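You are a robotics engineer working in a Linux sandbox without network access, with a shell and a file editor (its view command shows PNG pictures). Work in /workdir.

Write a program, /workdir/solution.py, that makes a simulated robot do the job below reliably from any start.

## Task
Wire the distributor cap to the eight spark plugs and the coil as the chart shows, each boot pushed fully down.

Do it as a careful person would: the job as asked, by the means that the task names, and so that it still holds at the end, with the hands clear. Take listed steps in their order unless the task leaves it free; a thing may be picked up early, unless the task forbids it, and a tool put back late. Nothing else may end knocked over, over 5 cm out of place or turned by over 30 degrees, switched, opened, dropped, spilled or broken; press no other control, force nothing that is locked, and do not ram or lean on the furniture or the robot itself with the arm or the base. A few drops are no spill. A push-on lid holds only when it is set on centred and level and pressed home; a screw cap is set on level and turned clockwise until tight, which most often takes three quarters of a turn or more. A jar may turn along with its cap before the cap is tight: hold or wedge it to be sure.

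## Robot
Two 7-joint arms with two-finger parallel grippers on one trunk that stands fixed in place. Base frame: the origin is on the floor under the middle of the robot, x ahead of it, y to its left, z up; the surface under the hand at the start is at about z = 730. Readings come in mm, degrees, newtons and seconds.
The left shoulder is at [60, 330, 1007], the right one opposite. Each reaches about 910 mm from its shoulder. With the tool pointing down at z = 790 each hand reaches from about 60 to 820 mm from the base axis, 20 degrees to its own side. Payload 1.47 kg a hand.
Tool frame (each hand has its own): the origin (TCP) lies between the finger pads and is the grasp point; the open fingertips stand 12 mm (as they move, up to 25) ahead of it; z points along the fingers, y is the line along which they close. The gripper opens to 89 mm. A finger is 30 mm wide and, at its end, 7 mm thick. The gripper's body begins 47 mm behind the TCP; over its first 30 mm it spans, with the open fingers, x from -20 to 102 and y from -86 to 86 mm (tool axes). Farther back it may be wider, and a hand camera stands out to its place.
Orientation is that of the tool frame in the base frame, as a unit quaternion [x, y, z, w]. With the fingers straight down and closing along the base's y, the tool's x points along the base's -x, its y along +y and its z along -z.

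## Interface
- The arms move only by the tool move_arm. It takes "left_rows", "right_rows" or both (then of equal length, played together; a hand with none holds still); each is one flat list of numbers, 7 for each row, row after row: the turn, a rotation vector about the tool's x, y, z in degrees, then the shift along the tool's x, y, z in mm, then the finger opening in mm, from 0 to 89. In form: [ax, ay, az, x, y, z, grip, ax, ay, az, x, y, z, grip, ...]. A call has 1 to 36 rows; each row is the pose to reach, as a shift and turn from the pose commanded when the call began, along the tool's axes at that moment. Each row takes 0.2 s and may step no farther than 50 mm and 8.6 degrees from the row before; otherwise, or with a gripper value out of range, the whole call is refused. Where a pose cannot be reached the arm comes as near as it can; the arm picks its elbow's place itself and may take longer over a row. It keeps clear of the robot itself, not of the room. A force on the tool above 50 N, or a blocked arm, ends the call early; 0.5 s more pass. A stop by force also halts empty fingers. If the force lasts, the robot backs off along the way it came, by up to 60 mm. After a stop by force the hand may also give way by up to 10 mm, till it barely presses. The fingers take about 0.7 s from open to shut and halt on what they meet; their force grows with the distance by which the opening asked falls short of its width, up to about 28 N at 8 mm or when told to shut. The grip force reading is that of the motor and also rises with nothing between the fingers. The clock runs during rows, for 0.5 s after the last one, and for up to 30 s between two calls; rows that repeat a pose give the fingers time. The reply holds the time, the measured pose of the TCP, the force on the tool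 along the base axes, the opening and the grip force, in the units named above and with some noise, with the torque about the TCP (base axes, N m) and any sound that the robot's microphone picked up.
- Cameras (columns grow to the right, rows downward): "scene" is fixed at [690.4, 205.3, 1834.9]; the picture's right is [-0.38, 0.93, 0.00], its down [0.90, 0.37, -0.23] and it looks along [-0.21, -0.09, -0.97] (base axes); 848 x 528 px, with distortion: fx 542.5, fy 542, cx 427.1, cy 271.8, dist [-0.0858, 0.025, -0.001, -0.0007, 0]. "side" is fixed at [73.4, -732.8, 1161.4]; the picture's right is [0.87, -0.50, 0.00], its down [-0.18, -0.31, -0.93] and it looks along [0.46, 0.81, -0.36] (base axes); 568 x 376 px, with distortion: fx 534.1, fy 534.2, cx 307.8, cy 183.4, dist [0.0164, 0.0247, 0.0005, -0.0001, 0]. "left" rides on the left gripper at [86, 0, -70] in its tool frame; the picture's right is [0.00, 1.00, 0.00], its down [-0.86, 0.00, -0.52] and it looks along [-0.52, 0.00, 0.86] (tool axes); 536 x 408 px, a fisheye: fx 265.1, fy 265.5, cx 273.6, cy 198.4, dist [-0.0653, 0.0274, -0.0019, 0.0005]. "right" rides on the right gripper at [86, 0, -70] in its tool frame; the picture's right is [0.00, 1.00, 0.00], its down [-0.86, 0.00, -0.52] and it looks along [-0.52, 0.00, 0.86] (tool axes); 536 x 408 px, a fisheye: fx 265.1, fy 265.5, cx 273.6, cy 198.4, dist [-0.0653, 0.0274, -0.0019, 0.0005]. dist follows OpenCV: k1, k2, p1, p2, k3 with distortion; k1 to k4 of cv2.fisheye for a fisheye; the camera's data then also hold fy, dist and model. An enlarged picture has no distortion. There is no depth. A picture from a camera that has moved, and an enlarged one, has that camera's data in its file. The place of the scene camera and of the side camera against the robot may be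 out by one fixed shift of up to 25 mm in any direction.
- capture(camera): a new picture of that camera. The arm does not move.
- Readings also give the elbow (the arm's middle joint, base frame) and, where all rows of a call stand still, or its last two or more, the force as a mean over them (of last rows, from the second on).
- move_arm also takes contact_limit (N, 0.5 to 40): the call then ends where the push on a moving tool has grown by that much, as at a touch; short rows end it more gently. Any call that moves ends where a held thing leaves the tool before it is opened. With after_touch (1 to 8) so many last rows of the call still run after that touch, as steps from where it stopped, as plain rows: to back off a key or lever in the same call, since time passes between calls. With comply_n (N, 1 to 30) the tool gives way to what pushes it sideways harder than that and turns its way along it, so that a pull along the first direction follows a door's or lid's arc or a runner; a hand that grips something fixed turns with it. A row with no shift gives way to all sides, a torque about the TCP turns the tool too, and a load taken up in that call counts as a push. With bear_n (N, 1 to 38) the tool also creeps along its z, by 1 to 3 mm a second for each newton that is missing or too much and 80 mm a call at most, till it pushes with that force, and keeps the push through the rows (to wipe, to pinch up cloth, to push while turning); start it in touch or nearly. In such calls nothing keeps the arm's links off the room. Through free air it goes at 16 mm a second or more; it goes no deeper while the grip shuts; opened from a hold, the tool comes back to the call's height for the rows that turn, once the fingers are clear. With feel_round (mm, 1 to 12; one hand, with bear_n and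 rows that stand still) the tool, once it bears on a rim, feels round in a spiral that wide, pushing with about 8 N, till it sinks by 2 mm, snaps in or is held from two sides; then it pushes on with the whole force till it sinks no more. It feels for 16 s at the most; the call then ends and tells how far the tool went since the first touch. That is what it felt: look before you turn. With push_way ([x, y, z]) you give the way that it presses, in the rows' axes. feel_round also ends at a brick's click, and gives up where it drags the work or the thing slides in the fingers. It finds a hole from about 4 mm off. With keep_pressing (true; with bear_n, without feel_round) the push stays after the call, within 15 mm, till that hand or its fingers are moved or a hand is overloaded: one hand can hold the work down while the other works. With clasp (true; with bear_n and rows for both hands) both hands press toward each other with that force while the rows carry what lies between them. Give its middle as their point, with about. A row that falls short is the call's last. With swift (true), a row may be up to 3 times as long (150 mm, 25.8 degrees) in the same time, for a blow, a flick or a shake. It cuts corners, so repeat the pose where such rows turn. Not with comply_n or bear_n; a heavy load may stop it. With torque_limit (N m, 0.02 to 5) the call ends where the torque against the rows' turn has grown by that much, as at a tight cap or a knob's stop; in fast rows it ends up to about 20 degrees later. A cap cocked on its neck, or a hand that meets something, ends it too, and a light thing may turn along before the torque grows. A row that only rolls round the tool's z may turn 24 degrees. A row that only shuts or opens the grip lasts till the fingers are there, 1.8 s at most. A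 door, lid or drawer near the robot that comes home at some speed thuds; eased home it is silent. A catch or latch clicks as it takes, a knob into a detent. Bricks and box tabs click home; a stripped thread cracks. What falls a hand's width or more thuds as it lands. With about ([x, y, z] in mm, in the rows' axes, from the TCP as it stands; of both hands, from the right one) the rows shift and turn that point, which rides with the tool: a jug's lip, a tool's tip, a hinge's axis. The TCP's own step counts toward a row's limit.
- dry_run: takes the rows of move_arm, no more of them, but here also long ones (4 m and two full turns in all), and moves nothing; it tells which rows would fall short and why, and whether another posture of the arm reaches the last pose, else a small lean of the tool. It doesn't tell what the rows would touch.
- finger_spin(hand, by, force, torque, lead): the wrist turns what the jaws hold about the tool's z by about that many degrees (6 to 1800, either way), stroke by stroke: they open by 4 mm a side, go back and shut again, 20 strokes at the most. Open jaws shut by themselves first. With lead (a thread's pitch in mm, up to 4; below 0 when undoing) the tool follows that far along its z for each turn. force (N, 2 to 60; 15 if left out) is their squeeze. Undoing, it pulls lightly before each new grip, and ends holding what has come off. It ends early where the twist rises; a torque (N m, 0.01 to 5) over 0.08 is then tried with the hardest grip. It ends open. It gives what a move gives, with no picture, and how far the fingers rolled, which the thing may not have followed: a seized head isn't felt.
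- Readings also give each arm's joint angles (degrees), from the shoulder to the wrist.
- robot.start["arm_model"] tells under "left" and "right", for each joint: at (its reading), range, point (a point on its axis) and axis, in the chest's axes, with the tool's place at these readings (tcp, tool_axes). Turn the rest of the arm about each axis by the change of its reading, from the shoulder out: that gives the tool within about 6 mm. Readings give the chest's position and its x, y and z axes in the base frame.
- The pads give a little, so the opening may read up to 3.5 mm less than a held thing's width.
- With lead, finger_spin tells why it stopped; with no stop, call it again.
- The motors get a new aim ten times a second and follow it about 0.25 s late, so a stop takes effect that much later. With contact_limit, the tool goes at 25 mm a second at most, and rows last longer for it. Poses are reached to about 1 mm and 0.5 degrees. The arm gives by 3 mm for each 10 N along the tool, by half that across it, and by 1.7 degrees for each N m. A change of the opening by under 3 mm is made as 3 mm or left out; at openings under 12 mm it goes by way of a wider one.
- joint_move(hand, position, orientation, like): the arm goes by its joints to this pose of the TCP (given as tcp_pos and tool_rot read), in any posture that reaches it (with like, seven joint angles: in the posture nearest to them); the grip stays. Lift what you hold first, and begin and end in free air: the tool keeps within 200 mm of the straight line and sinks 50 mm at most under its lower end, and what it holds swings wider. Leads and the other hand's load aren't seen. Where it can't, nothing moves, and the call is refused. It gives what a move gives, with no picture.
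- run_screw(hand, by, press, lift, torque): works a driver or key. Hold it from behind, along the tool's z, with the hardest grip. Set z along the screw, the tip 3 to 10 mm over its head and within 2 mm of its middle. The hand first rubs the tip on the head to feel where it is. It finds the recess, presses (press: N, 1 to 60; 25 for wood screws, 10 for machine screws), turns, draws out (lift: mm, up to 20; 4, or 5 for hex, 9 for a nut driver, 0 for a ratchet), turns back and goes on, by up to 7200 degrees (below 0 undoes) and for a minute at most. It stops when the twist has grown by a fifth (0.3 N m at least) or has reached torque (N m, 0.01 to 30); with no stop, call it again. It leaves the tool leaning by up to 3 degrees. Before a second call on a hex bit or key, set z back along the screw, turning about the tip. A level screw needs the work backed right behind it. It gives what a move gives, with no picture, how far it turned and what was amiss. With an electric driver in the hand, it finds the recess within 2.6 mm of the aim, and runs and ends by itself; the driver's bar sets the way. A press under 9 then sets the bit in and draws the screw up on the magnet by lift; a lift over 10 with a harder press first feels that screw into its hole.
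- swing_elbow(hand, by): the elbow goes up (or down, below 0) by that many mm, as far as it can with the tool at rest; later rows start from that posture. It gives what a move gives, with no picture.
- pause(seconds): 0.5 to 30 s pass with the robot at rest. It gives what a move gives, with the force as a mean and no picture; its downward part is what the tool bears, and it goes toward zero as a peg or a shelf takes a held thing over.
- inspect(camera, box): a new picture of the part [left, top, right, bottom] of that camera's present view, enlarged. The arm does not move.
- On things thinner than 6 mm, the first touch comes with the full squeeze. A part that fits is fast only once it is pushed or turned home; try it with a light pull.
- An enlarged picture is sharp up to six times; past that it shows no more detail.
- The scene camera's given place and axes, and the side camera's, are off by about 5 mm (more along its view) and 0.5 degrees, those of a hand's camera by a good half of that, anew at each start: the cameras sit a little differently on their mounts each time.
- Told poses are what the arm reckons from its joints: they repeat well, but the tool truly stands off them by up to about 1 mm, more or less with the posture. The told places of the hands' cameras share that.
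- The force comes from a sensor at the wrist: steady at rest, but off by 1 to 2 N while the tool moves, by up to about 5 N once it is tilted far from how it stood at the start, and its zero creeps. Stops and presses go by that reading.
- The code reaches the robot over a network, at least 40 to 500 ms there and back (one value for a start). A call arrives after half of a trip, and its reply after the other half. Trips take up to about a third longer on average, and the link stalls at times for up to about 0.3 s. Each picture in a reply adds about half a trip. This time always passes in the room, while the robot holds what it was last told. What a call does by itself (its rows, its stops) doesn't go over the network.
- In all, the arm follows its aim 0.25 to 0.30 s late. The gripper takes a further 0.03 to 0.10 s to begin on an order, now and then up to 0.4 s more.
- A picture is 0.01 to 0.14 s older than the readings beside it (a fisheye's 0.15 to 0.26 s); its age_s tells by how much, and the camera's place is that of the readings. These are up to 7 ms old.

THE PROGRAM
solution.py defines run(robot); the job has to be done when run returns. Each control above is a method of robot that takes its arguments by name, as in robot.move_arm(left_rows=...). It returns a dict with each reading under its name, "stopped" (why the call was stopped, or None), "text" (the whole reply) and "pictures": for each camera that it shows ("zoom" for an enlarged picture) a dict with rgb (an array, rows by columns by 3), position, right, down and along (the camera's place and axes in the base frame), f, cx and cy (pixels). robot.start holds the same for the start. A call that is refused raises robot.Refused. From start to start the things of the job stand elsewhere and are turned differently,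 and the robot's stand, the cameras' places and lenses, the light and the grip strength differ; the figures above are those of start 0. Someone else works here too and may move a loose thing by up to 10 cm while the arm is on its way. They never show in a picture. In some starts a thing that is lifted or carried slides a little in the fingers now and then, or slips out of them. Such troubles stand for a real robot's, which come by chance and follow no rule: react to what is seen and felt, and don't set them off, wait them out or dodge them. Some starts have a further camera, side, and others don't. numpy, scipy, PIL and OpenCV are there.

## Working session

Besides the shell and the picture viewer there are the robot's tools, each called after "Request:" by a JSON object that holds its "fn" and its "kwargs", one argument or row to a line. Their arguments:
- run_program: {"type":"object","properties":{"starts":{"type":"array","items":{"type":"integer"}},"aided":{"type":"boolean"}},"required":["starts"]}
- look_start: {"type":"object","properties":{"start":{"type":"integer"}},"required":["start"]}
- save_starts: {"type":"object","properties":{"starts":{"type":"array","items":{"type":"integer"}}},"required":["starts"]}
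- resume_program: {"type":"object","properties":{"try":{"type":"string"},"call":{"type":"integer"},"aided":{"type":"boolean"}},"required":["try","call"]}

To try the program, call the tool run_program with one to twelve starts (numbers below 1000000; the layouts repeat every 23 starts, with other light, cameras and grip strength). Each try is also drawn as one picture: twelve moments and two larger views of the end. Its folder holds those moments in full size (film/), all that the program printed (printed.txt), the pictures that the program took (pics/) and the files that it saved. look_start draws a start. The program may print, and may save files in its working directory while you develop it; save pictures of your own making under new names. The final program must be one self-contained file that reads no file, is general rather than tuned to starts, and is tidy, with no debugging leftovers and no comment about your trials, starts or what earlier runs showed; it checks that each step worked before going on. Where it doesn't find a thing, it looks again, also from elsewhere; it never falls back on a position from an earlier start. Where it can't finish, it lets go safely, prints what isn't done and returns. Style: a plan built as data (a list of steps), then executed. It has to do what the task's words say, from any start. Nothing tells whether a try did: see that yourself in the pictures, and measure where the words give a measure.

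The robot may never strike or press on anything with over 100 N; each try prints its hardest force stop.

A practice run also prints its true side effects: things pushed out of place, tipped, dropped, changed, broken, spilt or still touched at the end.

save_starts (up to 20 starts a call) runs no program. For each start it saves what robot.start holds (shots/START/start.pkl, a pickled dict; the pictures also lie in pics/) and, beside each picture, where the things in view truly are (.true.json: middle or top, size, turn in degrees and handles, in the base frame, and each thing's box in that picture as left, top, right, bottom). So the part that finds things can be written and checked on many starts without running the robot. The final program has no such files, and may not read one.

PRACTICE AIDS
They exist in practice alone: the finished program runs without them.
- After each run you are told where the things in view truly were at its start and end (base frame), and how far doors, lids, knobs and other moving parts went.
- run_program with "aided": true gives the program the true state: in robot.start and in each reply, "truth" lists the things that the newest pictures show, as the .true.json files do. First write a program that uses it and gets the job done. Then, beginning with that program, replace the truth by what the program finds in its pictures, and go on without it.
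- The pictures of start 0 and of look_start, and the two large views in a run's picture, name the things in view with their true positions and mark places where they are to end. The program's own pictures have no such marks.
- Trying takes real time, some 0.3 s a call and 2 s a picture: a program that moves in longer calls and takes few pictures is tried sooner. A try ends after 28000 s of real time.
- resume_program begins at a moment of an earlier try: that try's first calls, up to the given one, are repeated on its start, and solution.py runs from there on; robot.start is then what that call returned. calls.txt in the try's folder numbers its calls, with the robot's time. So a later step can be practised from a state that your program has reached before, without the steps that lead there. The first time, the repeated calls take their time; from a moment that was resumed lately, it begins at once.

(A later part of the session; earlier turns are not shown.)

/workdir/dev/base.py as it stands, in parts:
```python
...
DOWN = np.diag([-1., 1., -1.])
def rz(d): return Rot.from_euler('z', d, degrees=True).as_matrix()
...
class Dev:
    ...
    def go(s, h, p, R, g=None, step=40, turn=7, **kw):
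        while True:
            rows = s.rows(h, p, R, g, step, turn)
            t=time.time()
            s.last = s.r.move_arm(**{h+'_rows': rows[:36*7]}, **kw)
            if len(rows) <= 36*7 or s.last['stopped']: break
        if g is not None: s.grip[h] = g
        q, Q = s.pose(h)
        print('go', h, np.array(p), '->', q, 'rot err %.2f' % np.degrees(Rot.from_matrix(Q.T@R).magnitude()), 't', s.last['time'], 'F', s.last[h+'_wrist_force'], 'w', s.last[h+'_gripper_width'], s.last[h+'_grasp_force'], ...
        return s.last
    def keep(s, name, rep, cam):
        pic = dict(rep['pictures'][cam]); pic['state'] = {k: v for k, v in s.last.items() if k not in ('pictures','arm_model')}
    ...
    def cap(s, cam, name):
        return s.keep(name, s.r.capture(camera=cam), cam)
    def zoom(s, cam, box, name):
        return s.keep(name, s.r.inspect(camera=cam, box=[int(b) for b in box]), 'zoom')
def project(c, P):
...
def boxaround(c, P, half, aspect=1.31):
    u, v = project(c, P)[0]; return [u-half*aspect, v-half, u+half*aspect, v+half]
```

```bash
cd /workdir; cat > dev/kin.py <<'EOF'
def skew(a): return np.array([[0,-a[2],a[1]],[a[2],0,-a[0]],[-a[1],a[0],0.]])
class Kin:
    def __init__(s, start, h):
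        m = start['arm_model'][h]; c = np.array(start['chest position']); A = np.array(start['chest axes']).T
        s.at = np.radians(m['at']); s.lo, s.hi = np.radians(m['range']).T
        s.pt = np.array(m['point']) @ A.T + c; s.ax = np.array(m['axis']) @ A.T; s.ax /= np.linalg.norm(s.ax,axis=1)[:,None]
        s.p = A @ np.array(m['tcp']) + c; s.R = Rot.from_matrix(A @ np.array(m['tool_axes']).T).as_matrix()
        s.K = [skew(a) for a in s.ax]; s.K2 = [k@k for k in s.K]
    def fk(s, q):
        R = np.eye(3); t = np.zeros(3); P = np.empty((7,3)); W = np.empty((7,3)); d = q - s.at
        for i in range(7):
            P[i] = R @ s.pt[i] + t; W[i] = R @ s.ax[i]
            R = R @ (np.eye(3) + np.sin(d[i])*s.K[i] + (1-np.cos(d[i]))*s.K2[i]); t = P[i] - R @ s.pt[i]
        return R @ s.p + t, R @ s.R, P, W
    def ik(s, p, R, q, it=30):
        q = q.copy()
        for _ in range(it):
            a, B, P, W = s.fk(q)
            e = np.r_[(p-a)/300, Rot.from_matrix(R @ B.T).as_rotvec()]
            n = np.linalg.norm(e)
            if n < 5e-4: return q, True
            if n > 0.3: e *= 0.3/n
            J = np.vstack([np.cross(W, a-P).T/300, W.T])
            q = np.clip(q + J.T @ np.linalg.solve(J@J.T + 1e-3*np.eye(6), e), s.lo, s.hi)
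        return q, False
EOF
cat > dev/t2.py <<'EOF'
exec(open('/workdir/dev/base.py').read()); exec(open('/workdir/dev/kin.py').read())
s=pickle.load(open('shots/0/start.pkl','rb')); K=Kin(s,'left')
def L(n): return pickle.load(open(f'/workdir/runs/004_start0/{n}.pkl','rb'))['state']
prev=s
for n in [f'v{k}' for k in range(8)]+['g0']:
    st=L(n); q=np.radians(st['left_joint angles']); p,R,P,W=K.fk(q)
    R1=Rot.from_quat(st['left_tool_rot']).as_matrix(); p1=np.array(st['left_tcp_pos'])
    qq=np.radians(prev['left_joint angles']); R0=Rot.from_quat(prev['left_tool_rot']).as_matrix(); p0=np.array(prev['left_tcp_pos'])
    w=Rot.from_matrix(R0.T@R1).as_rotvec()
    for t in np.linspace(0,1,15): qq,ok=K.ik(p0+(p1-p0)*t,R0@Rot.from_rotvec(w*t).as_matrix(),qq)
    print(n,p-p1,np.degrees(q),np.degrees(qq)); prev=st
p,R,P,W=K.fk(np.zeros(7)); print(P,W,p,R)
K=Kin(s,'right');p,R,P,W=K.fk(np.zeros(7)); print(P,W,p,R)
EOF
python3 dev/t2.py
python3 -c "
import json,glob,numpy as np
for i in range(23):
    t=json.load(open(f'/workdir/shots/{i}/pics/000_scene.true.json'))['things']
    print(i,[ (x['centre'],x['yaw']) for x in t if 'grey' in x['name']][:5])
" | sed 's/\.0//g'
```

```text
v0 [-0.04  0.05  0.35] [  61.1   30.1  -49.6   90.2   27.9  101.4 -173.1] [  61.56   30.45  -50.36   90.18   28.33  101.57 -173.48]
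v1 [-0.61 -0.38  0.07] [  84.2  -21.5  -45.   136.3  -17.2   60.6 -129.8] [  82.42  -20.88  -43.56  136.33  -16.26   60.31 -130.59]
v2 [ 0.11  0.13 -0.29] [ 70.6 -33.1 -22.7 160.8 -48.3  43.4 -96.5] [ 71.13 -33.3  -23.19 160.79 -48.63  43.61 -96.26]
v3 [ 0.    0.54 -0.16] [  82.7  -44.2  -51.   149.5  -38.8   57.3 -166.5] [  82.51  -44.07  -50.81  149.57  -38.68   57.06 -166.71]
v4 [-0.07 -0.04 -0.1 ] [ 132.2 -115.6  -50.2  135.7  -82.1  125.8 -175.5] [ 124.45 -106.03  -56.4   136.06  -77.04  114.91 -175.  ]
v5 [ 0.24 -0.17  0.2 ] [ 132.2 -115.6  -50.2  135.8  -82.   125.7 -175.3] [ 132.55 -116.    -49.89  135.87  -82.24  126.22 -175.  ]
v6 [ 0.14 -0.17  0.2 ] [ 132.2 -115.6  -50.2  135.8  -82.   125.7 -175.3] [ 132.56 -116.    -49.89  135.85  -82.26  126.22 -175.  ]
v7 [ 0.18 -0.07 -0.1 ] [ 175.3  -95.1  -56.8   98.1  -87.8  152.4 -175.2] [ 171.3   -88.08  -63.39   98.28  -81.47  145.   -175.  ]
g0 [ 0.08  0.31 -0.42] [  90.2 -115.4  -54.   144.8  -64.1   94.2 -175.4] [  90.79 -116.    -53.59  144.76  -64.43   94.84 -175.  ]
[[  59.97  329.99 1007.  ]
 [  59.97  329.99 1007.  ]
 [  59.96  330.01 1300.01]
 [ 112.39  330.02 1299.98]
 [  34.8   330.05 1642.52]
 [  34.8   330.05 1642.52]
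 [ -41.21  329.96 1739.5 ]] [[ 0.  0. -1.]
 [ 0.  1.  0.]
 [ 0. -0. -1.]
 [ 0.  1. -0.]
 [-0. -0. -1.]
 [ 0.  1.  0.]
 [-0.  0. -1.]] [ -41.19  329.91 1889.3 ] [[-1. -0.  0.]
 [ 0. -1. -0.]
 [ 0. -0.  1.]]
[[  59.83 -330.01 1007.  ]
 [  59.83 -330.01 1007.  ]
 [  59.82 -330.05 1300.03]
 [ 112.31 -330.   1299.95]
 [  34.83 -329.98 1642.45]
 [  34.83 -329.98 1642.45]
 [ -41.17 -330.01 1739.42]] [[ 0.  0.  1.]
 [ 0.  1.  0.]
 [-0.  0.  1.]
 [ 0.  1. -0.]
 [-0.  0.  1.]
 [ 0.  1. -0.]
 [-0.  0.  1.]] [ -41.24 -330.01 1889.22] [[-1. -0. -0.]
 [ 0. -1.  0.]
 [-0.  0.  1.]]
0 [([378, 302, 739], -87), ([290, -101, 739], -92), ([419, 340, 739], -75), ([293, -158, 739], -94), ([315, 416, 739], -92)]
1 [([404, 265, 739], -93), ([349, -160, 740], -101), ([475, 284, 739], -79), ([357, -119, 741], -138), ([407, 358, 739], -91)]
2 [([422, 166, 784], -104), ([466, -220, 739], 68), ([328, 184, 752], -122), ([386, -256, 739], -88), ([307, 242, 739], -75)]
3 [([470, 165, 739], -98), ([327, -248, 739], -95), ([454, 238, 739], -105), ([420, -340, 739], -101), ([462, 283, 739], -103)]
4 [([325, 178, 739], -72), ([374, -174, 739], -82), ([292, 265, 739], -80), ([440, -264, 739], -80), ([307, 306, 739], -76)]
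5 [([383, 343, 739], -82), ([435, -21, 739], -94), ([324, 408, 739], -87), ([455, -89, 739], -96), ([410, 493, 739], -84)]
6 [([327, 207, 739], -75), ([366, -173, 739], -78), ([303, 314, 739], -86), ([453, -308, 740], 103), ([380, 421, 746], -114)]
7 [([297, 271, 739], -76), ([344, -135, 739], -80), ([357, 374, 739], -77), ([367, -176, 739], -83), ([270, 370, 739], -76)]
8 [([438, 150, 739], -93), ([384, -202, 739], -100), ([474, 211, 739], -99), ([414, -293, 739], -98), ([472, 309, 739], -106)]
9 [([366, 182, 739], -91), ([328, -159, 739], -105), ([392, 270, 739], -95), ([370, -251, 739], -98), ([488, 292, 739], -91)]
10 [([393, 133, 739], -103), ([304, -267, 739], -102), ([466, 141, 739], -81), ([266, -329, 739], -104), ([353, 192, 739], -97)]
11 [([344, 285, 739], -93), ([356, -139, 739], -89), ([351, 349, 739], -97), ([434, -283, 752], 113), ([416, 400, 739], -88)]
12 [([377, 303, 739], -101), ([310, -127, 739], -94), ([363, 341, 739], -94), ([298, -174, 739], -96), ([356, 402, 739], -95)]
13 [([456, 313, 739], -102), ([349, -59, 739], -108), ([547, 363, 739], -113), ([334, -134, 739], -104), ([488, 414, 739], -105)]
14 [([332, 160, 739], -86), ([357, -206, 739], -90), ([319, 256, 739], -91), ([329, -274, 739], -88), ([303, 292, 739], -90)]
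15 [([474, 196, 740], -76), ([346, -179, 739], -95), ([361, 252, 739], -105), ([404, -271, 739], -99), ([510, 319, 739], -86)]
16 [([433, 214, 739], -96), ([362, -197, 739], -90), ([525, 267, 740], 113), ([374, -247, 739], -97), ([501, 337, 739], -106)]
17 [([449, 328, 739], -101), ([374, -55, 739], -107), ([515, 411, 739], -107), ([368, -115, 739], -106), ([479, 473, 739], -109)]
18 [([469, 298, 739], -106), ([379, -100, 739], -99), ([397, 360, 739], -96), ([357, -177, 739], -100), ([434, 409, 739], -96)]
19 [([356, 209, 739], -75), ([483, -159, 739], -83), ([320, 250, 739], -71), ([445, -235, 739], -74), ([400, 330, 739], -63)]
20 [([402, 273, 739], -100), ([344, -117, 739], -115), ([406, 329, 739], -93), ([313, -192, 739], -91), ([493, 381, 739], -90)]
21 [([336, 234, 739], -87), ([467, -172, 739], -87), ([326, 283, 739], -86), ([376, -243, 739], -81), ([344, 339, 739], -81)]
22 [([375, 242, 739], -85), ([419, -148, 739], -87), ([423, 295, 739], -79), ([507, -196, 739], -93), ([442, 364, 739], -62)]
```

```bash
cd /workdir; cat >> dev/base.py <<'EOF'
def unit(v): v=np.array(v,float); return v/np.linalg.norm(v)
def hold_pose(mouth, a, up, phi, n0, a0):
    """tool pose so that boot mouth is at a0 along, n0 across in the tool; up = side the camera is on"""
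    a=unit(a); up=unit(np.array(up,float)-a*np.dot(up,a)); s,c=np.sin(np.radians(phi)),np.cos(np.radians(phi))
    z=a*c-up*s; x=a*s+up*c; R=np.stack([x,np.cross(z,x),z],1)
    return np.array(mouth,float)-a*a0+up*n0, R
EOF
cat > dev/e3.py <<'EOF'
def run(robot):
    d = Dev(robot); K = Kin(robot.start,'right')
    d.go('left', [350, 400, 1100], DOWN)
    a = np.array([np.cos(np.radians(-4)), np.sin(np.radians(-4)), 0]); m = np.array([601,-179,741.5])+18*a
    p,R = hold_pose(m, a, [0,0,1], 30, 15.5, 31)
    q,ok = K.ik(p+[-30,0,80],R,np.radians([20,20,0,100,0,0,0]),100); print(np.degrees(q),ok)
    d.last = robot.joint_move(hand='right', position=list(p+[-30,0,80]), orientation=list(Rot.from_matrix(R).as_quat()), like=list(np.degrees(q)))
    print(d.last['text'])
    d.go('right', p+[-10,0,30], R, 45)
    c = d.cap('right','a0'); d.zoom('right', boxaround(c,m,60,1),'a0z')
    d.go('right', p, R, 45, contact_limit=8)
    c = d.cap('right','a1'); d.zoom('right', boxaround(c,m,60,1),'a1z')
    c = d.cap('side','s1'); d.zoom('side', boxaround(c,p+[-50,0,40],80),'s1z')
    d.go('right', p, R, 0); d.last=robot.pause(seconds=1); print(d.last['text'])
    c = d.cap('right','a2'); d.zoom('right', boxaround(c,m,60,1),'a2z')
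    d.zoom('side', boxaround(d.cap('side','s2'),p,32),'s2z')
    d.go('right', p+[-20,0,100], R)
    d.cap('side','s3')
    p,R = hold_pose([520,-200,860], [0,0,-1], [1,0,0], 30, 15.5, 31)
    d.go('right', p, R); robot.pause(seconds=1)
    c = d.cap('side','s4'); d.zoom('side', boxaround(c,p,40),'s4z'); d.cap('scene','c4')
    c = d.cap('right','a4'); d.zoom('right', boxaround(c,[520,-200,860],60,1),'a4z')
    d.go('right', p+[-60,0,120], R); robot.pause(seconds=1)
    c = d.cap('side','s5')
    print(d.last['text'])
EOF
cat dev/base.py dev/kin.py dev/e3.py > solution.py
cat > dev/mont.py <<'EOF'
import sys,cv2,numpy as np,glob,os
# usage: mont.py dir cols size names...
d=sys.argv[1]; cols=int(sys.argv[2]); w,h=map(int,sys.argv[3].split('x')); ims=[]
if not os.path.isdir(d): d=sorted(glob.glob(f'/workdir/runs/{d}*'))[-1]
for n in sys.argv[4:]:
  for f in sorted(glob.glob(f'{d}/{n}.png')+glob.glob(f'{d}/{n}.jpg')):
    i=cv2.imread(f); k=min(w/i.shape[1],h/i.shape[0]); i=cv2.resize(i,None,fx=k,fy=k,interpolation=cv2.INTER_AREA if k<1 else cv2.INTER_CUBIC)
    o=np.zeros((h,w,3),np.uint8); o[:i.shape[0],:i.shape[1]]=i[:h,:w]; cv2.putText(o,os.path.basename(f)[:-4],(4,14),0,0.5,(0,255,255),1); ims.append(o)
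while len(ims)%cols: ims.append(ims[0]*0)
cv2.imwrite('/workdir/v/a.png',np.vstack([np.hstack(ims[i:i+cols]) for i in range(0,len(ims),cols)]))
EOF
```

```text
(no output)
```

Request:
{"fn": "run_program", "kwargs": {
  "starts": [0]
}}

```text
start 0: the program crashed; ended at 18 s after 25 calls; force stops 5, the hardest at 84 N; side effects: none; picture: runs/005_start0/film.png
truly, at the start (base frame, mm): red plug lead middle [536.0, 310.0, 735.0]; long grey boot middle [378.0, 302.0, 739.0], turned -87.0 degrees; short black boot middle [686.0, 318.0, 741.0], turned -87.0 degrees; red plug lead middle [448.0, -106.0, 735.0]; long grey boot middle [290.0, -101.0, 739.0], turned -92.0 degrees; short black boot middle [598.0, -111.0, 741.0], turned -92.0 degrees; red plug lead middle [569.0, 389.0, 737.0]; long grey boot middle [419.0, 340.0, 739.0], turned -75.0 degrees; short black boot middle [712.0, 436.0, 741.0], turned -69.0 degrees; red plug lead middle [451.0, -169.0, 735.0]; long grey boot middle [293.0, -158.0, 739.0], turned -94.0 degrees; short black boot middle [601.0, -179.0, 741.0], turned -94.0 degrees; red plug lead middle [472.0, 397.0, 735.0]; long grey boot middle [315.0, 416.0, 739.0], turned -92.0 degrees; short black boot middle [617.0, 361.0, 741.0], turned -109.0 degrees; red plug lead middle [517.0, -237.0, 735.0]
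truly, at the end (base frame, mm): red plug lead middle [536.0, 310.0, 735.0]; long grey boot middle [378.0, 302.0, 739.0], turned -87.0 degrees; short black boot middle [686.0, 318.0, 741.0], turned -87.0 degrees; red plug lead middle [448.0, -106.0, 735.0]; long grey boot middle [290.0, -101.0, 739.0], turned -92.0 degrees; short black boot middle [598.0, -111.0, 741.0], turned -92.0 degrees; red plug lead middle [569.0, 389.0, 737.0]; long grey boot middle [419.0, 340.0, 739.0], turned -75.0 degrees; short black boot middle [712.0, 436.0, 741.0], turned -69.0 degrees; red plug lead middle [451.0, -169.0, 735.0]; long grey boot middle [293.0, -158.0, 739.0], turned -94.0 degrees; short black boot middle [601.0, -179.0, 741.0], turned -94.0 degrees; red plug lead middle [472.0, 397.0, 735.0]; long grey boot middle [315.0, 416.0, 739.0], turned -92.0 degrees; short black boot middle [617.0, 361.0, 741.0], turned -109.0 degrees; red plug lead middle [517.0, -237.0, 735.0]
 39.41 t 9.6 F [-0.9, 0.3, 2.1] w 35.1 1.6 stopped in row 3 (right hand): the force on the tool passed its limit at 66 N (the readings are from after the stop); the commanded pose is now the measured one real 1.2 []
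time: 11.2
left_tcp_pos: [350.2, 400.6, 1099.2]
left_tool_rot: [0.0, 1.0, 0.0, 0.001]
left_wrist_force: [0.1, 0.0, 0.0]
left_mean force: [0.09, 0.0, -0.02]
left_ft_torque: [0.02, 0.02, 0.0]
left_gripper_width: 88.8
left_grasp_force: 0.1
left_joint angles: [54.7, -52.9, -38.6, 123.5, -30.4, 100.7, -157.2]
left_elbow: [-33.9, 520.0, 1216.3]
right_tcp_pos: [492.7, -43.2, 830.2]
right_tool_rot: [0.879, 0.283, 0.383, -0.036]
right_wrist_force: [-0.5, 0.5, -0.2]
right_mean force: [-0.6, 0.52, -0.08]
right_ft_torque: [-0.03, 0.06, -0.01]
right_gripper_width: 35.1
right_grasp_force: 0.8
right_joint angles: [60.4, 20.1, -19.9, 148.4, 15.6, -31.3, -8.0]
right_elbow: [147.9, -210.9, 1265.1]
chest position: [-0.1, 0.0, 1007.0]
chest axes: [[1.0, 0.0, 0.0], [0.0, 1.0, 0.0], [0.0, 0.0, 1.0]]
stops so far: 3, the hardest at 84 N
go right [ 568.03 -178.09  857.  ] -> [485.2 -33.1 827.7] rot err 35.22 t 13.3 F [0.3, -0.1, 0.5] w 11.1 0.1 stopped in row 4 (right hand): the force on the tool passed its limit at 53 N (the readings are from after the stop); the commanded pose is now the measured one real 1.4 []
go right [ 535.5 -200.   891. ] -> [482.4 -33.6 833.2] rot err 69.22 t 14.8 F [-10.2, -5.6, 5.9] w 0.0 21.6 stopped in row 4 (right hand): the force on the tool passed its limit at 70 N (the readings are from after the stop); the commanded pose is now the measured one real 1.6 []
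Traceback (most recent call last):
  File "solution.py", line 122, in run
    c = d.cap('right','a4'); d.zoom('right', boxaround(c,[520,-200,860],60,1),'a4z')
                             ~~~~~~^^^^^^^^^^^^^^^^^^^^^^^^^^^^^^^^^^^^^^^^^^^^^^^^^
  File "solution.py", line 37, in zoom
    return s.keep(name, s.r.inspect(camera=cam, box=[int(b) for b in box]), 'zoom')
                        ~~~~~~~~~~~^^^^^^^^^^^^^^^^^^^^^^^^^^^^^^^^^^^^^^^
Refused: 596 is not a number from 0 to 536
```

```bash
cd /workdir; grep -E "^go|^\[|right_(joint|grip|grasp)" runs/005*/printed.txt; python3 dev/mont.py 005 3 568x400 a0 a1z a2z s1z s2z s3 s4 s4z s5 a4 a4z c4
```

```text
go left [ 350  400 1100] -> [ 350.   400.8 1099.1] rot err 0.00 t 1.9 F [0.3, -0.4, -0.2] w 88.8 0.0 None real 1.7 []
[ 72.77  38.43 -40.65 147.81  28.4  -44.92  23.67] True
right_gripper_width: 88.8
right_grasp_force: 0.0
right_joint angles: [68.2, 17.6, -31.9, 142.1, 17.2, -11.2, -20.0]
go right [ 578.03 -178.09  787.  ] -> [507.2 -57.7 832.5] rot err 41.76 t 6.2 F [-0.7, 2.0, -0.3] w 73.2 1.5 stopped in row 3 (right hand): the force on the tool passed its limit at 56 N (the readings are from after the stop); the commanded pose is now the measured one real 1.2 []
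go right [ 588.03 -178.09  757.  ] -> [497.9 -48.2 833.6] rot err 42.67 t 7.7 F [-10.4, 6.4, 2.2] w 47.1 5.9 stopped in row 1 (right hand): the force on the tool changed by as much as was asked; the commanded pose now lies on the row's line, as far along as the tool got real 1.2 []
go right [ 588.03 -178.09  757.  ] -> [492.5 -43.7 831.2] rot err 39.41 t 9.6 F [-0.9, 0.3, 2.1] w 35.1 1.6 stopped in row 3 (right hand): the force on the tool passed its limit at 66 N (the readings are from after the stop); the commanded pose is now the measured one real 1.2 []
right_gripper_width: 35.1
right_grasp_force: 0.8
right_joint angles: [60.4, 20.1, -19.9, 148.4, 15.6, -31.3, -8.0]
go right [ 568.03 -178.09  857.  ] -> [485.2 -33.1 827.7] rot err 35.22 t 13.3 F [0.3, -0.1, 0.5] w 11.1 0.1 stopped in row 4 (right hand): the force on the tool passed its limit at 53 N (the readings are from after the stop); the commanded pose is now the measured one real 1.4 []
go right [ 535.5 -200.   891. ] -> [482.4 -33.6 833.2] rot err 69.22 t 14.8 F [-10.2, -5.6, 5.9] w 0.0 21.6 stopped in row 4 (right hand): the force on the tool passed its limit at 70 N (the readings are from after the stop); the commanded pose is now the measured one real 1.6 []
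```

View /workdir/v/a.png

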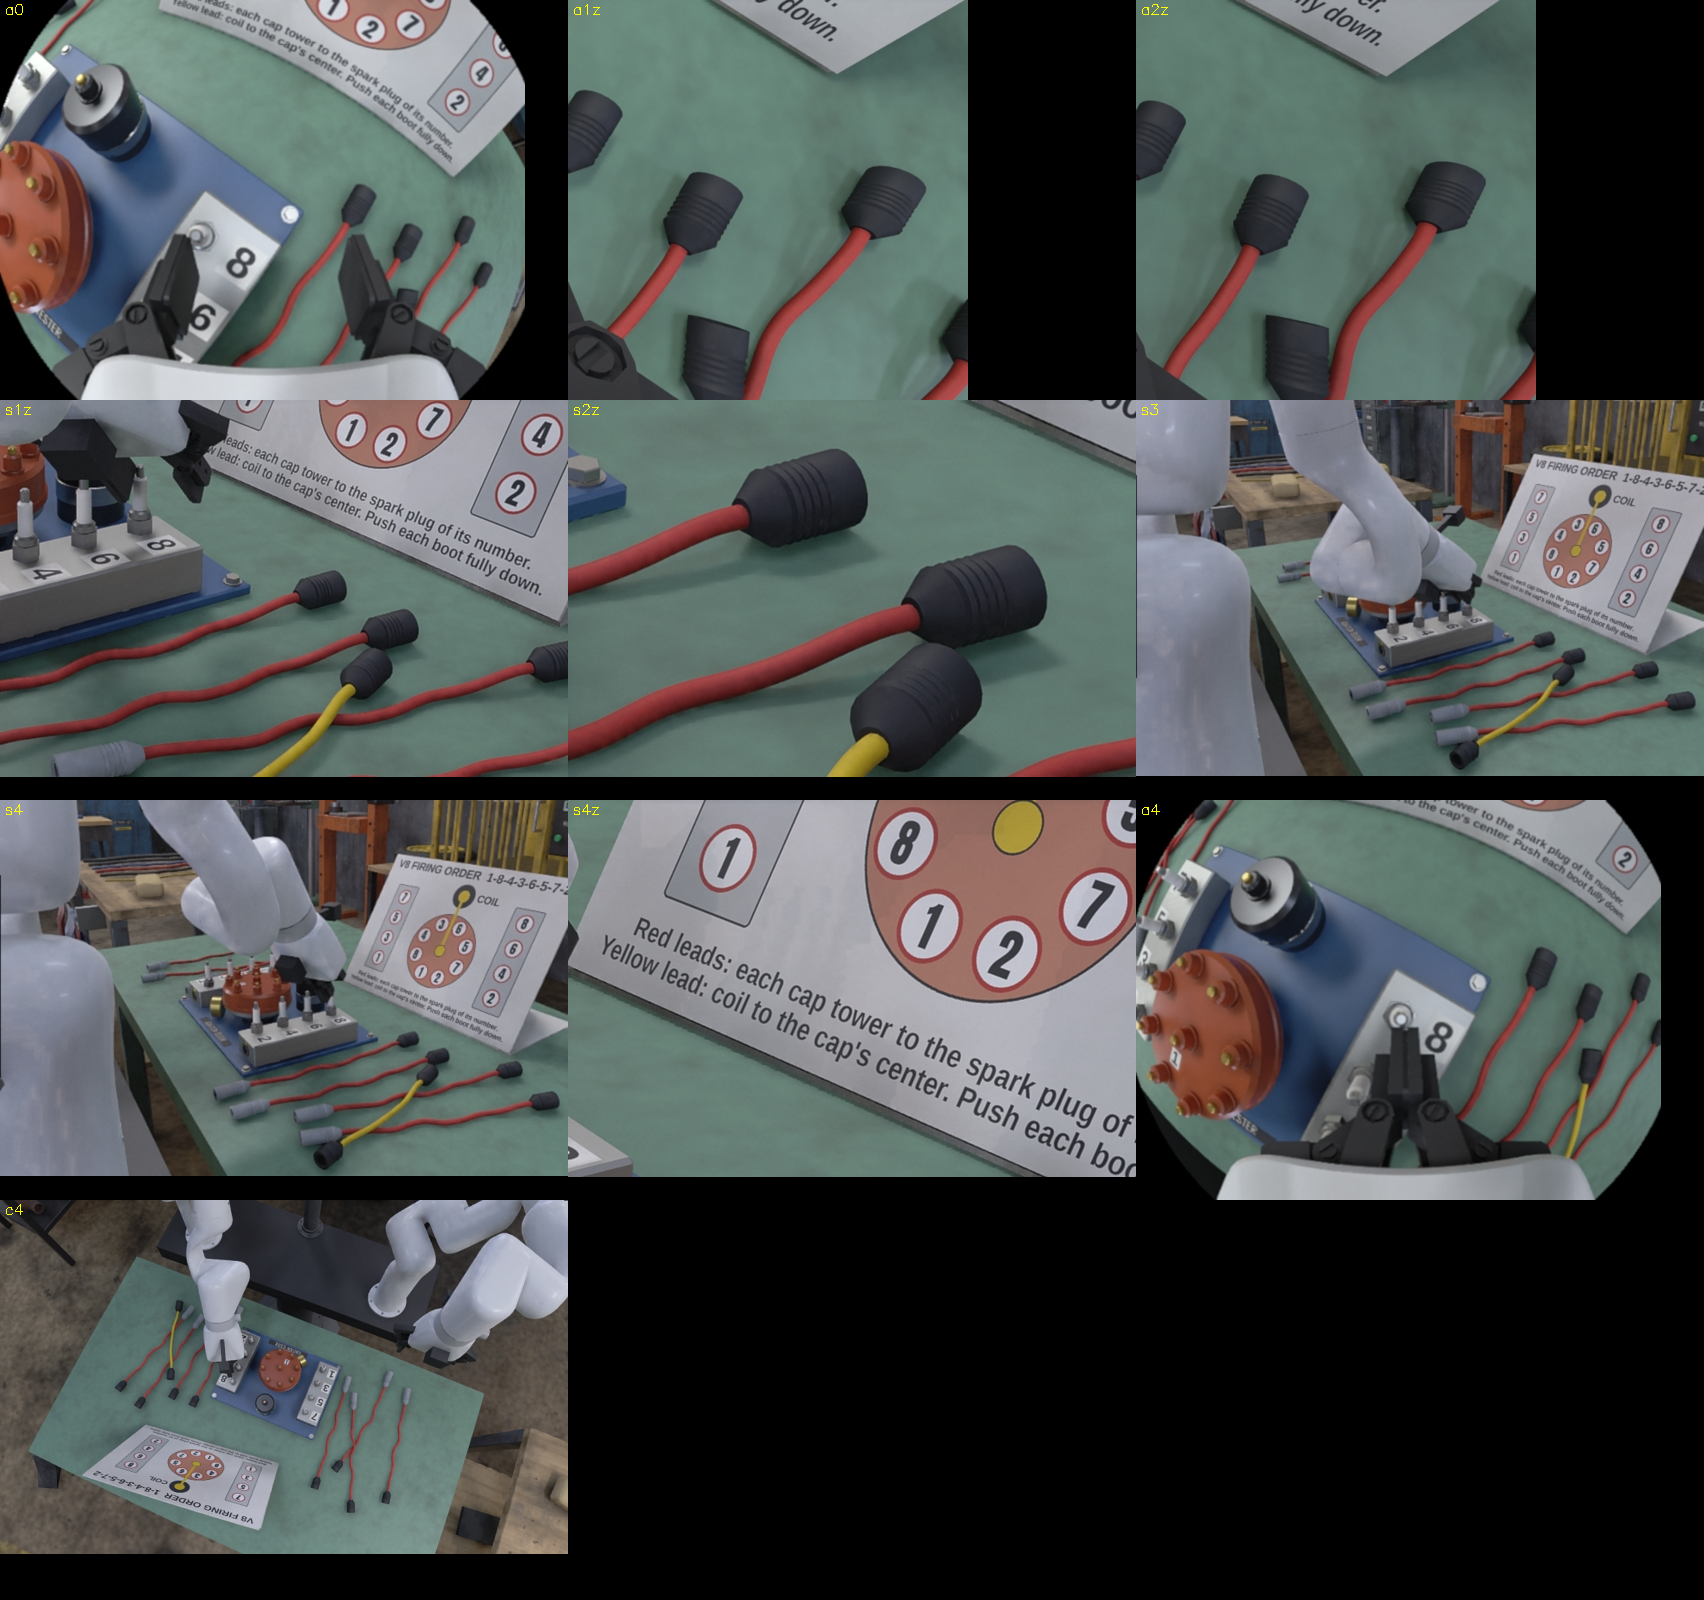

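```bash
cd /workdir; python3 - <<'EOF'
s=open('dev/base.py').read()
s=s.replace("""        return s.last
    def keep""","""        if s.last['stopped'] and 'as much as was asked' not in s.last['stopped']: raise RuntimeError(s.last['stopped'])
        return s.last
    def jm(s, h, K, p, R, seed):
        q,ok = K.ik(np.array(p,float),R,np.radians(seed),100); print('jm',np.degrees(q),ok)
        s.last = s.r.joint_move(hand=h, position=[float(x) for x in p], orientation=list(Rot.from_matrix(R).as_quat()), like=list(np.degrees(q)))
        print(s.last[h+'_joint angles'], s.last['stopped'], s.last['time'])
        if s.last['stopped']: raise RuntimeError(s.last['stopped'])
    def keep""")
s=s.replace("    u, v = project(c, P)[0]; return [u-half*aspect, v-half, u+half*aspect, v+half]","""    u, v = project(c, P)[0]; H,W=c['rgb'].shape[:2]
    u=np.clip(u,half*aspect,W-half*aspect); v=np.clip(v,half,H-half); return [u-half*aspect, v-half, u+half*aspect, v+half]""")
open('dev/base.py','w').write(s)
s=open('dev/e3.py').read()
i=s.index("    q,ok = K.ik"); j=s.index("    d.go('right', p+[-10,0,30]")
s=s[:i]+"    d.jm('right',K,[500,-250,1050],rz(180)@DOWN,[10,0,0,100,0,70,0])\n    d.go('right', p+[-10,0,130], R, 45)\n"+s[j:]
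open('dev/e3.py','w').write(s)
EOF
cat dev/base.py dev/kin.py dev/e3.py > solution.py
```

```text
(no output)
```

Request:
{"fn": "run_program", "kwargs": {
  "starts": [0]
}}

```text
start 0: the program ran to its end; ended at 28 s after 29 calls; force stops 0; side effects: w lead b is still touched; picture: runs/006_start0/film.png
truly, at the start (base frame, mm): red plug lead middle [536.0, 310.0, 735.0]; long grey boot middle [378.0, 302.0, 739.0], turned -87.0 degrees; short black boot middle [686.0, 318.0, 741.0], turned -87.0 degrees; red plug lead middle [448.0, -106.0, 735.0]; long grey boot middle [290.0, -101.0, 739.0], turned -92.0 degrees; short black boot middle [598.0, -111.0, 741.0], turned -92.0 degrees; red plug lead middle [569.0, 389.0, 737.0]; long grey boot middle [419.0, 340.0, 739.0], turned -75.0 degrees; short black boot middle [712.0, 436.0, 741.0], turned -69.0 degrees; red plug lead middle [451.0, -169.0, 735.0]; long grey boot middle [293.0, -158.0, 739.0], turned -94.0 degrees; short black boot middle [601.0, -179.0, 741.0], turned -94.0 degrees; red plug lead middle [472.0, 397.0, 735.0]; long grey boot middle [315.0, 416.0, 739.0], turned -92.0 degrees; short black boot middle [617.0, 361.0, 741.0], turned -109.0 degrees; red plug lead middle [517.0, -237.0, 735.0]
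truly, at the end (base frame, mm): red plug lead middle [536.0, 310.0, 735.0]; long grey boot middle [378.0, 302.0, 739.0], turned -87.0 degrees; short black boot middle [686.0, 318.0, 741.0], turned -87.0 degrees; red plug lead middle [448.0, -106.0, 735.0]; long grey boot middle [290.0, -101.0, 739.0], turned -92.0 degrees; short black boot middle [598.0, -111.0, 741.0], turned -92.0 degrees; red plug lead middle [569.0, 389.0, 737.0]; long grey boot middle [419.0, 340.0, 739.0], turned -75.0 degrees; short black boot middle [712.0, 436.0, 741.0], turned -69.0 degrees; red plug lead middle [396.0, -194.0, 964.0]; long grey boot middle [345.0, -190.0, 821.0], turned -102.0 degrees; short black boot middle [460.0, -200.0, 998.0], turned -89.0 degrees; red plug lead middle [472.0, 397.0, 735.0]; long grey boot middle [315.0, 416.0, 739.0], turned -92.0 degrees; short black boot middle [617.0, 361.0, 741.0], turned -109.0 degrees; red plug lead middle [517.0, -237.0, 735.0]
75.8, 11.0] None 5.8
go right [ 578.03 -178.09  887.  ] -> [ 578.1 -177.2  887.4] rot err 0.40 t 8.4 F [0.5, 0.7, 0.3] w 45.3 0.0 None real 3.3 []
go right [ 578.03 -178.09  787.  ] -> [ 577.3 -178.5  786.9] rot err 0.23 t 9.7 F [-0.6, 0.7, 0.3] w 45.3 0.1 None real 1.0 []
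go right [ 588.03 -178.09  757.  ] -> [ 588.1 -178.9  756.8] rot err 0.35 t 12.0 F [0.0, 0.2, 0.7] w 45.3 0.1 None real 3.3 []
go right [ 588.03 -178.09  757.  ] -> [ 587.7 -177.6  757.3] rot err 0.66 t 14.2 F [0.2, 1.2, 1.3] w 15.9 27.9 None real 3.6 []
time: 15.8
left_tcp_pos: [350.2, 400.3, 1099.8]
left_tool_rot: [0.0, 1.0, 0.0, 0.001]
left_wrist_force: [0.3, -0.1, 0.0]
left_mean force: [0.33, -0.16, -0.09]
left_ft_torque: [0.02, 0.06, 0.01]
left_gripper_width: 88.8
left_grasp_force: 0.2
left_joint angles: [54.8, -52.8, -38.5, 123.4, -30.4, 100.8, -157.2]
left_elbow: [-33.9, 519.0, 1216.9]
right_tcp_pos: [587.7, -177.7, 757.3]
right_tool_rot: [0.865, -0.029, 0.501, 0.013]
right_wrist_force: [0.4, 1.3, 1.4]
right_mean force: [0.27, 1.3, 1.38]
right_ft_torque: [0.04, 0.07, -0.04]
right_gripper_width: 15.9
right_grasp_force: 28.3
right_joint angles: [-8.2, 32.5, 29.7, 132.8, -146.3, 50.9, 153.9]
right_elbow: [257.9, -332.1, 1228.8]
chest position: [-0.1, 0.0, 1007.0]
chest axes: [[1.0, 0.0, 0.0], [0.0, 1.0, 0.0], [0.0, 0.0, 1.0]]
go right [ 568.03 -178.09  857.  ] -> [ 567.9 -177.6  856.6] rot err 0.20 t 18.2 F [0.0, 0.8, -0.3] w 15.9 27.6 None real 5.5 []
go right [ 535.5 -200.   891. ] -> [ 535.7 -200.8  891.8] rot err 0.38 t 21.6 F [0.5, 0.7, -0.3] w 15.9 27.9 None real 13.4 []
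go right [ 475.5 -200.  1011. ] -> [ 476.  -201.  1011.1] rot err 0.40 t 25.8 F [-0.1, 0.2, -0.9] w 15.9 28.0 None real 4.7 []
time: 25.8
left_tcp_pos: [350.4, 400.2, 1099.9]
left_tool_rot: [0.0, 1.0, 0.0, 0.0]
left_wrist_force: [0.2, -0.3, -0.2]
left_ft_torque: [0.04, 0.03, -0.01]
left_gripper_width: 88.8
left_grasp_force: 0.0
left_joint angles: [54.8, -52.8, -38.5, 123.4, -30.3, 100.8, -157.2]
left_elbow: [-33.9, 519.0, 1216.9]
right_tcp_pos: [476.0, -201.0, 1011.1]
right_tool_rot: [0.965, 0.001, -0.26, 0.003]
right_wrist_force: [-0.1, 0.2, -0.9]
right_ft_torque: [-0.09, -0.03, 0.04]
right_gripper_width: 15.9
right_grasp_force: 28.0
right_joint angles: [-20.9, 22.2, 42.8, 86.8, -3.7, 104.9, 23.3]
right_elbow: [208.9, -348.9, 1264.0]
right joints allow a turn about the tool's z of: [160.0, -250.0]
chest position: [0.0, -0.1, 1007.0]
chest axes: [[1.0, 0.0, -0.0001], [0.0, 1.0, 0.0001], [0.0001, -0.0001, 1.0]]
```

```bash
cd /workdir; grep -E "^go|^\[|^jm|right_(joint|grip|grasp)" runs/006*/printed.txt; python3 dev/mont.py 006 3 568x400 a0 a1z a2z s1z s2z s3 s4 s4z s5 a4 a4z c4
```

```text
go left [ 350  400 1100] -> [ 350.3  400.6 1100. ] rot err 0.11 t 2.0 F [0.1, -0.4, -0.1] w 88.8 0.0 None real 1.9 []
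jm [ 10.15  -6.26   0.17 110.17   0.02  76.09  10.29] True
[16.2, -6.5, -5.5, 110.5, -0.8, 75.8, 11.0] None 5.8
go right [ 578.03 -178.09  887.  ] -> [ 578.1 -177.2  887.4] rot err 0.40 t 8.4 F [0.5, 0.7, 0.3] w 45.3 0.0 None real 3.3 []
go right [ 578.03 -178.09  787.  ] -> [ 577.3 -178.5  786.9] rot err 0.23 t 9.7 F [-0.6, 0.7, 0.3] w 45.3 0.1 None real 1.0 []
go right [ 588.03 -178.09  757.  ] -> [ 588.1 -178.9  756.8] rot err 0.35 t 12.0 F [0.0, 0.2, 0.7] w 45.3 0.1 None real 3.3 []
go right [ 588.03 -178.09  757.  ] -> [ 587.7 -177.6  757.3] rot err 0.66 t 14.2 F [0.2, 1.2, 1.3] w 15.9 27.9 None real 3.6 []
right_gripper_width: 15.9
right_grasp_force: 28.3
right_joint angles: [-8.2, 32.5, 29.7, 132.8, -146.3, 50.9, 153.9]
go right [ 568.03 -178.09  857.  ] -> [ 567.9 -177.6  856.6] rot err 0.20 t 18.2 F [0.0, 0.8, -0.3] w 15.9 27.6 None real 5.5 []
go right [ 535.5 -200.   891. ] -> [ 535.7 -200.8  891.8] rot err 0.38 t 21.6 F [0.5, 0.7, -0.3] w 15.9 27.9 None real 13.4 []
go right [ 475.5 -200.  1011. ] -> [ 476.  -201.  1011.1] rot err 0.40 t 25.8 F [-0.1, 0.2, -0.9] w 15.9 28.0 None real 4.7 []
right_gripper_width: 15.9
right_grasp_force: 28.0
right_joint angles: [-20.9, 22.2, 42.8, 86.8, -3.7, 104.9, 23.3]
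```

View /workdir/v/a.png

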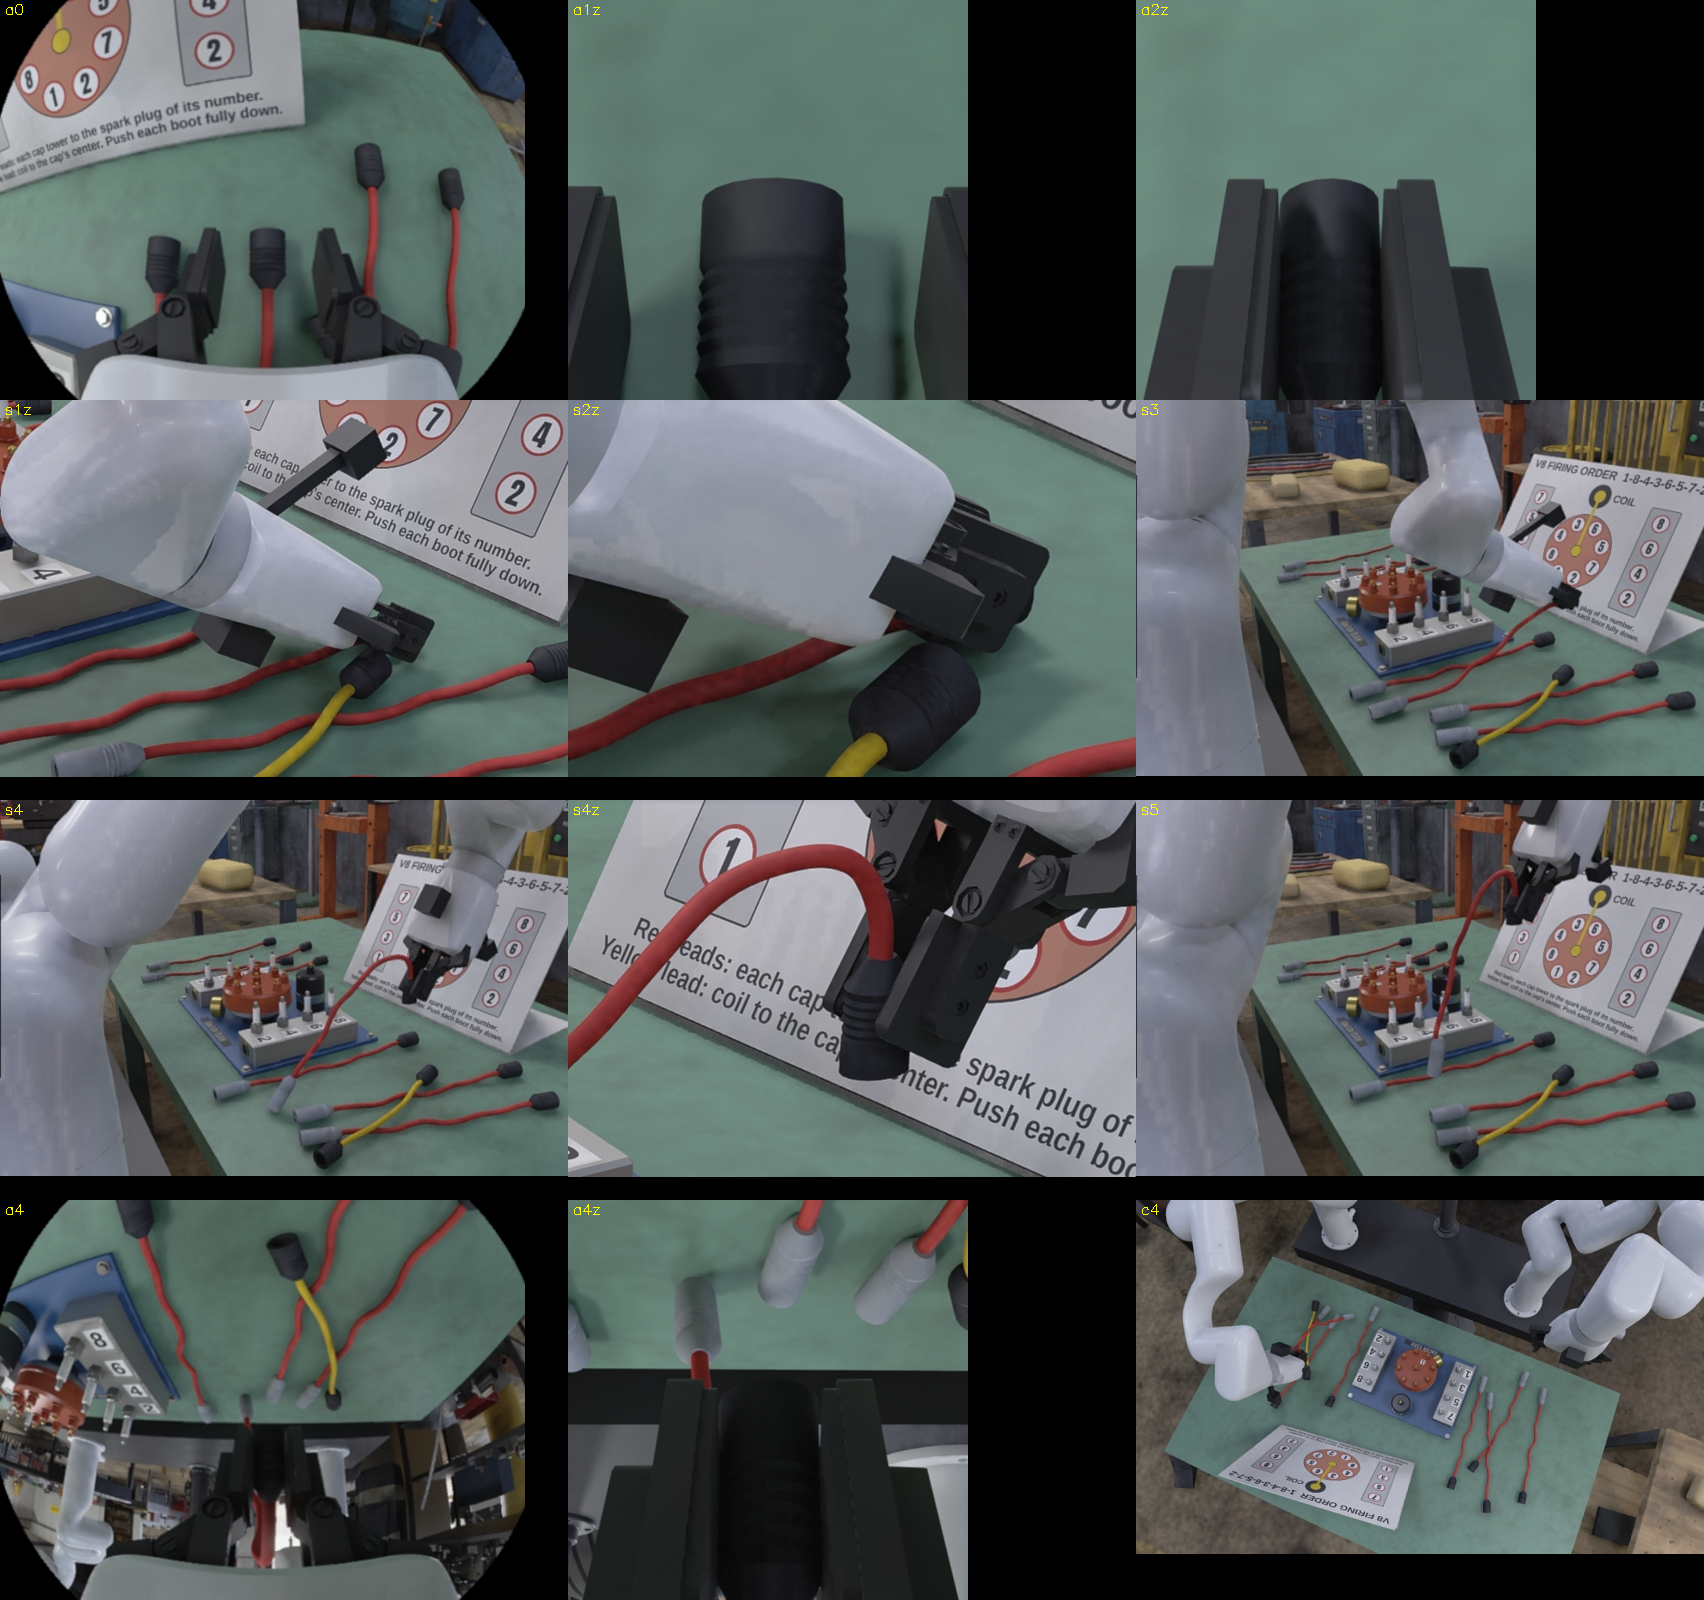

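```bash
cd /workdir; cat > dev/t3.py <<'EOF'
exec(open('/workdir/dev/base.py').read())
from scipy.optimize import least_squares
def L(n): return pickle.load(open(f'/workdir/runs/004_start0/{n}.pkl','rb'))
def ring(x,y,z,yaw,r):
    a=np.radians(yaw+22.5+45*np.arange(8)); return np.vstack([np.c_[x+r*np.cos(a),y+r*np.sin(a),np.full(8,z)],[x,y,z]])
P0=ring(422.5,101.5,826,-1,48.5)
obs=[]
for k in [0,1,2,3,4,7]:
    c=L(f'v{k}c'); im=cv2.GaussianBlur(c['rgb'].astype(np.float32),(0,0),1)+3
    r,g,b=im.transpose(2,0,1); m=((g-b)/(r+g+b)>0.075)&(g>0.62*r)&(r>g*0.98)
    m=cv2.morphologyEx(m.astype(np.uint8),cv2.MORPH_OPEN,np.ones((3,3)))
    cs=[cv2.convexHull(x) for x in cv2.findContours(cv2.morphologyEx(m,cv2.MORPH_CLOSE,np.ones((5,5))),cv2.RETR_EXTERNAL,cv2.CHAIN_APPROX_NONE)[0]]
    ms=[cv2.moments(x) for x in cs]; pts=np.array([(x['m10']/x['m00'],x['m01']/x['m00']) for x in ms if 150<x['m00']<1500])
    U=project(c,P0); v=c['rgb'][:,:,::-1].copy(); cv2.drawContours(v,cs,-1,(0,255,0)); cv2.imwrite(f'v/t{k}.png',v)
    for i,u in enumerate(U):
        j=np.argmin(np.linalg.norm(pts-u,axis=1))
        if np.linalg.norm(pts[j]-u)<25: obs.append((c,i,pts[j]))
def fix(c,x):
    A=np.array([c['right'],c['down'],c['along']]); o=dict(c); o['position']=c['position']+x[:3]@A
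    o['right'],o['down'],o['along']=Rot.from_rotvec(x[3:6],degrees=True).as_matrix()@A; return o
def res(x):
    P=ring(*x[6:11]); return np.concatenate([project(fix(c,x),P[i])[0]-u for c,i,u in obs]+[x[:3]/3*0.5,x[3:6]/0.3*0.5])
s=least_squares(res,np.r_[np.zeros(6),422.5,101.5,826,-1,48.5],loss='soft_l1'); print(len(obs),s.x,np.std(s.fun)); print(np.sqrt(np.diag(np.linalg.inv(s.jac.T@s.jac))))
print(s.fun[:-6].reshape(-1,2).T)
pickle.dump(s.x,open('dev/he004.pkl','wb'))
EOF
python3 dev/t3.py; python3 dev/mont.py v 3 400x400 't?'; cat runs/004_start0/pics/*_zoom.json | head -c 400
```

```text
54 [ -0.34   0.37   1.96  -0.05   0.49  -0.56 422.9   99.08 826.34  -1.54  48.68] 0.9733980328548374
[0.84 0.53 4.83 0.13 0.2  0.22 0.12 0.16 0.7  0.25 0.92]
[[ 1.39  1.9   2.    1.9   1.08  0.2  -0.47  0.6   0.68  0.8   0.48  0.15  0.4  -0.63 -0.13  0.   -0.28 -0.08 -1.27 -1.27 -0.83 -1.64 -2.31 -2.24 -1.79 -1.46
  -1.8  -0.09  0.26  0.97  1.4   1.55  1.8   1.94  0.69  1.22 -1.29 -1.51 -0.67 -0.11  0.58  0.48 -0.52 -1.74 -0.16 -0.31 -0.03  0.24  0.49  0.16 -0.42 -0.76
  -0.24 -0.05]
 [ 1.07  0.58  0.22 -0.1  -0.29 -0.12  0.7   1.06  0.06 -1.65 -0.83 -1.54 -1.68 -0.99 -0.82 -0.03 -1.48 -1.58  0.03 -0.75 -0.46 -0.24  0.61  0.95  1.04  1.22
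  -0.6  -0.56  0.52  1.18  1.64  1.8   1.78  0.86  0.58  0.6  -0.12 -0.03 -0.07 -0.04 -0.   -0.38  0.55 -0.65 -0.45  0.3   0.33 -0.09 -0.62 -1.15 -0.82  0.21
   0.63 -0.25]]
{"position": [419.2, 108.1, 1049.4], "right": [0.0016, 1.0, -0.0066], "down": [1.0, -0.0016, 0.0058], "along": [0.0058, -0.0066, -1.0], "f": 885.1, "cx": 262.4, "cy": 273.2, "age_s": 0.256}{"position": [419.2, 108.1, 1049.4], "right": [0.0016, 1.0, -0.0065], "down": [1.0, -0.0016, 0.0058], "along": [0.0058, -0.0065, -1.0], "f": 667.4, "cx": -100.4, "cy": 236.6, "age_s": 0.254}{"position": [419.2, 
```

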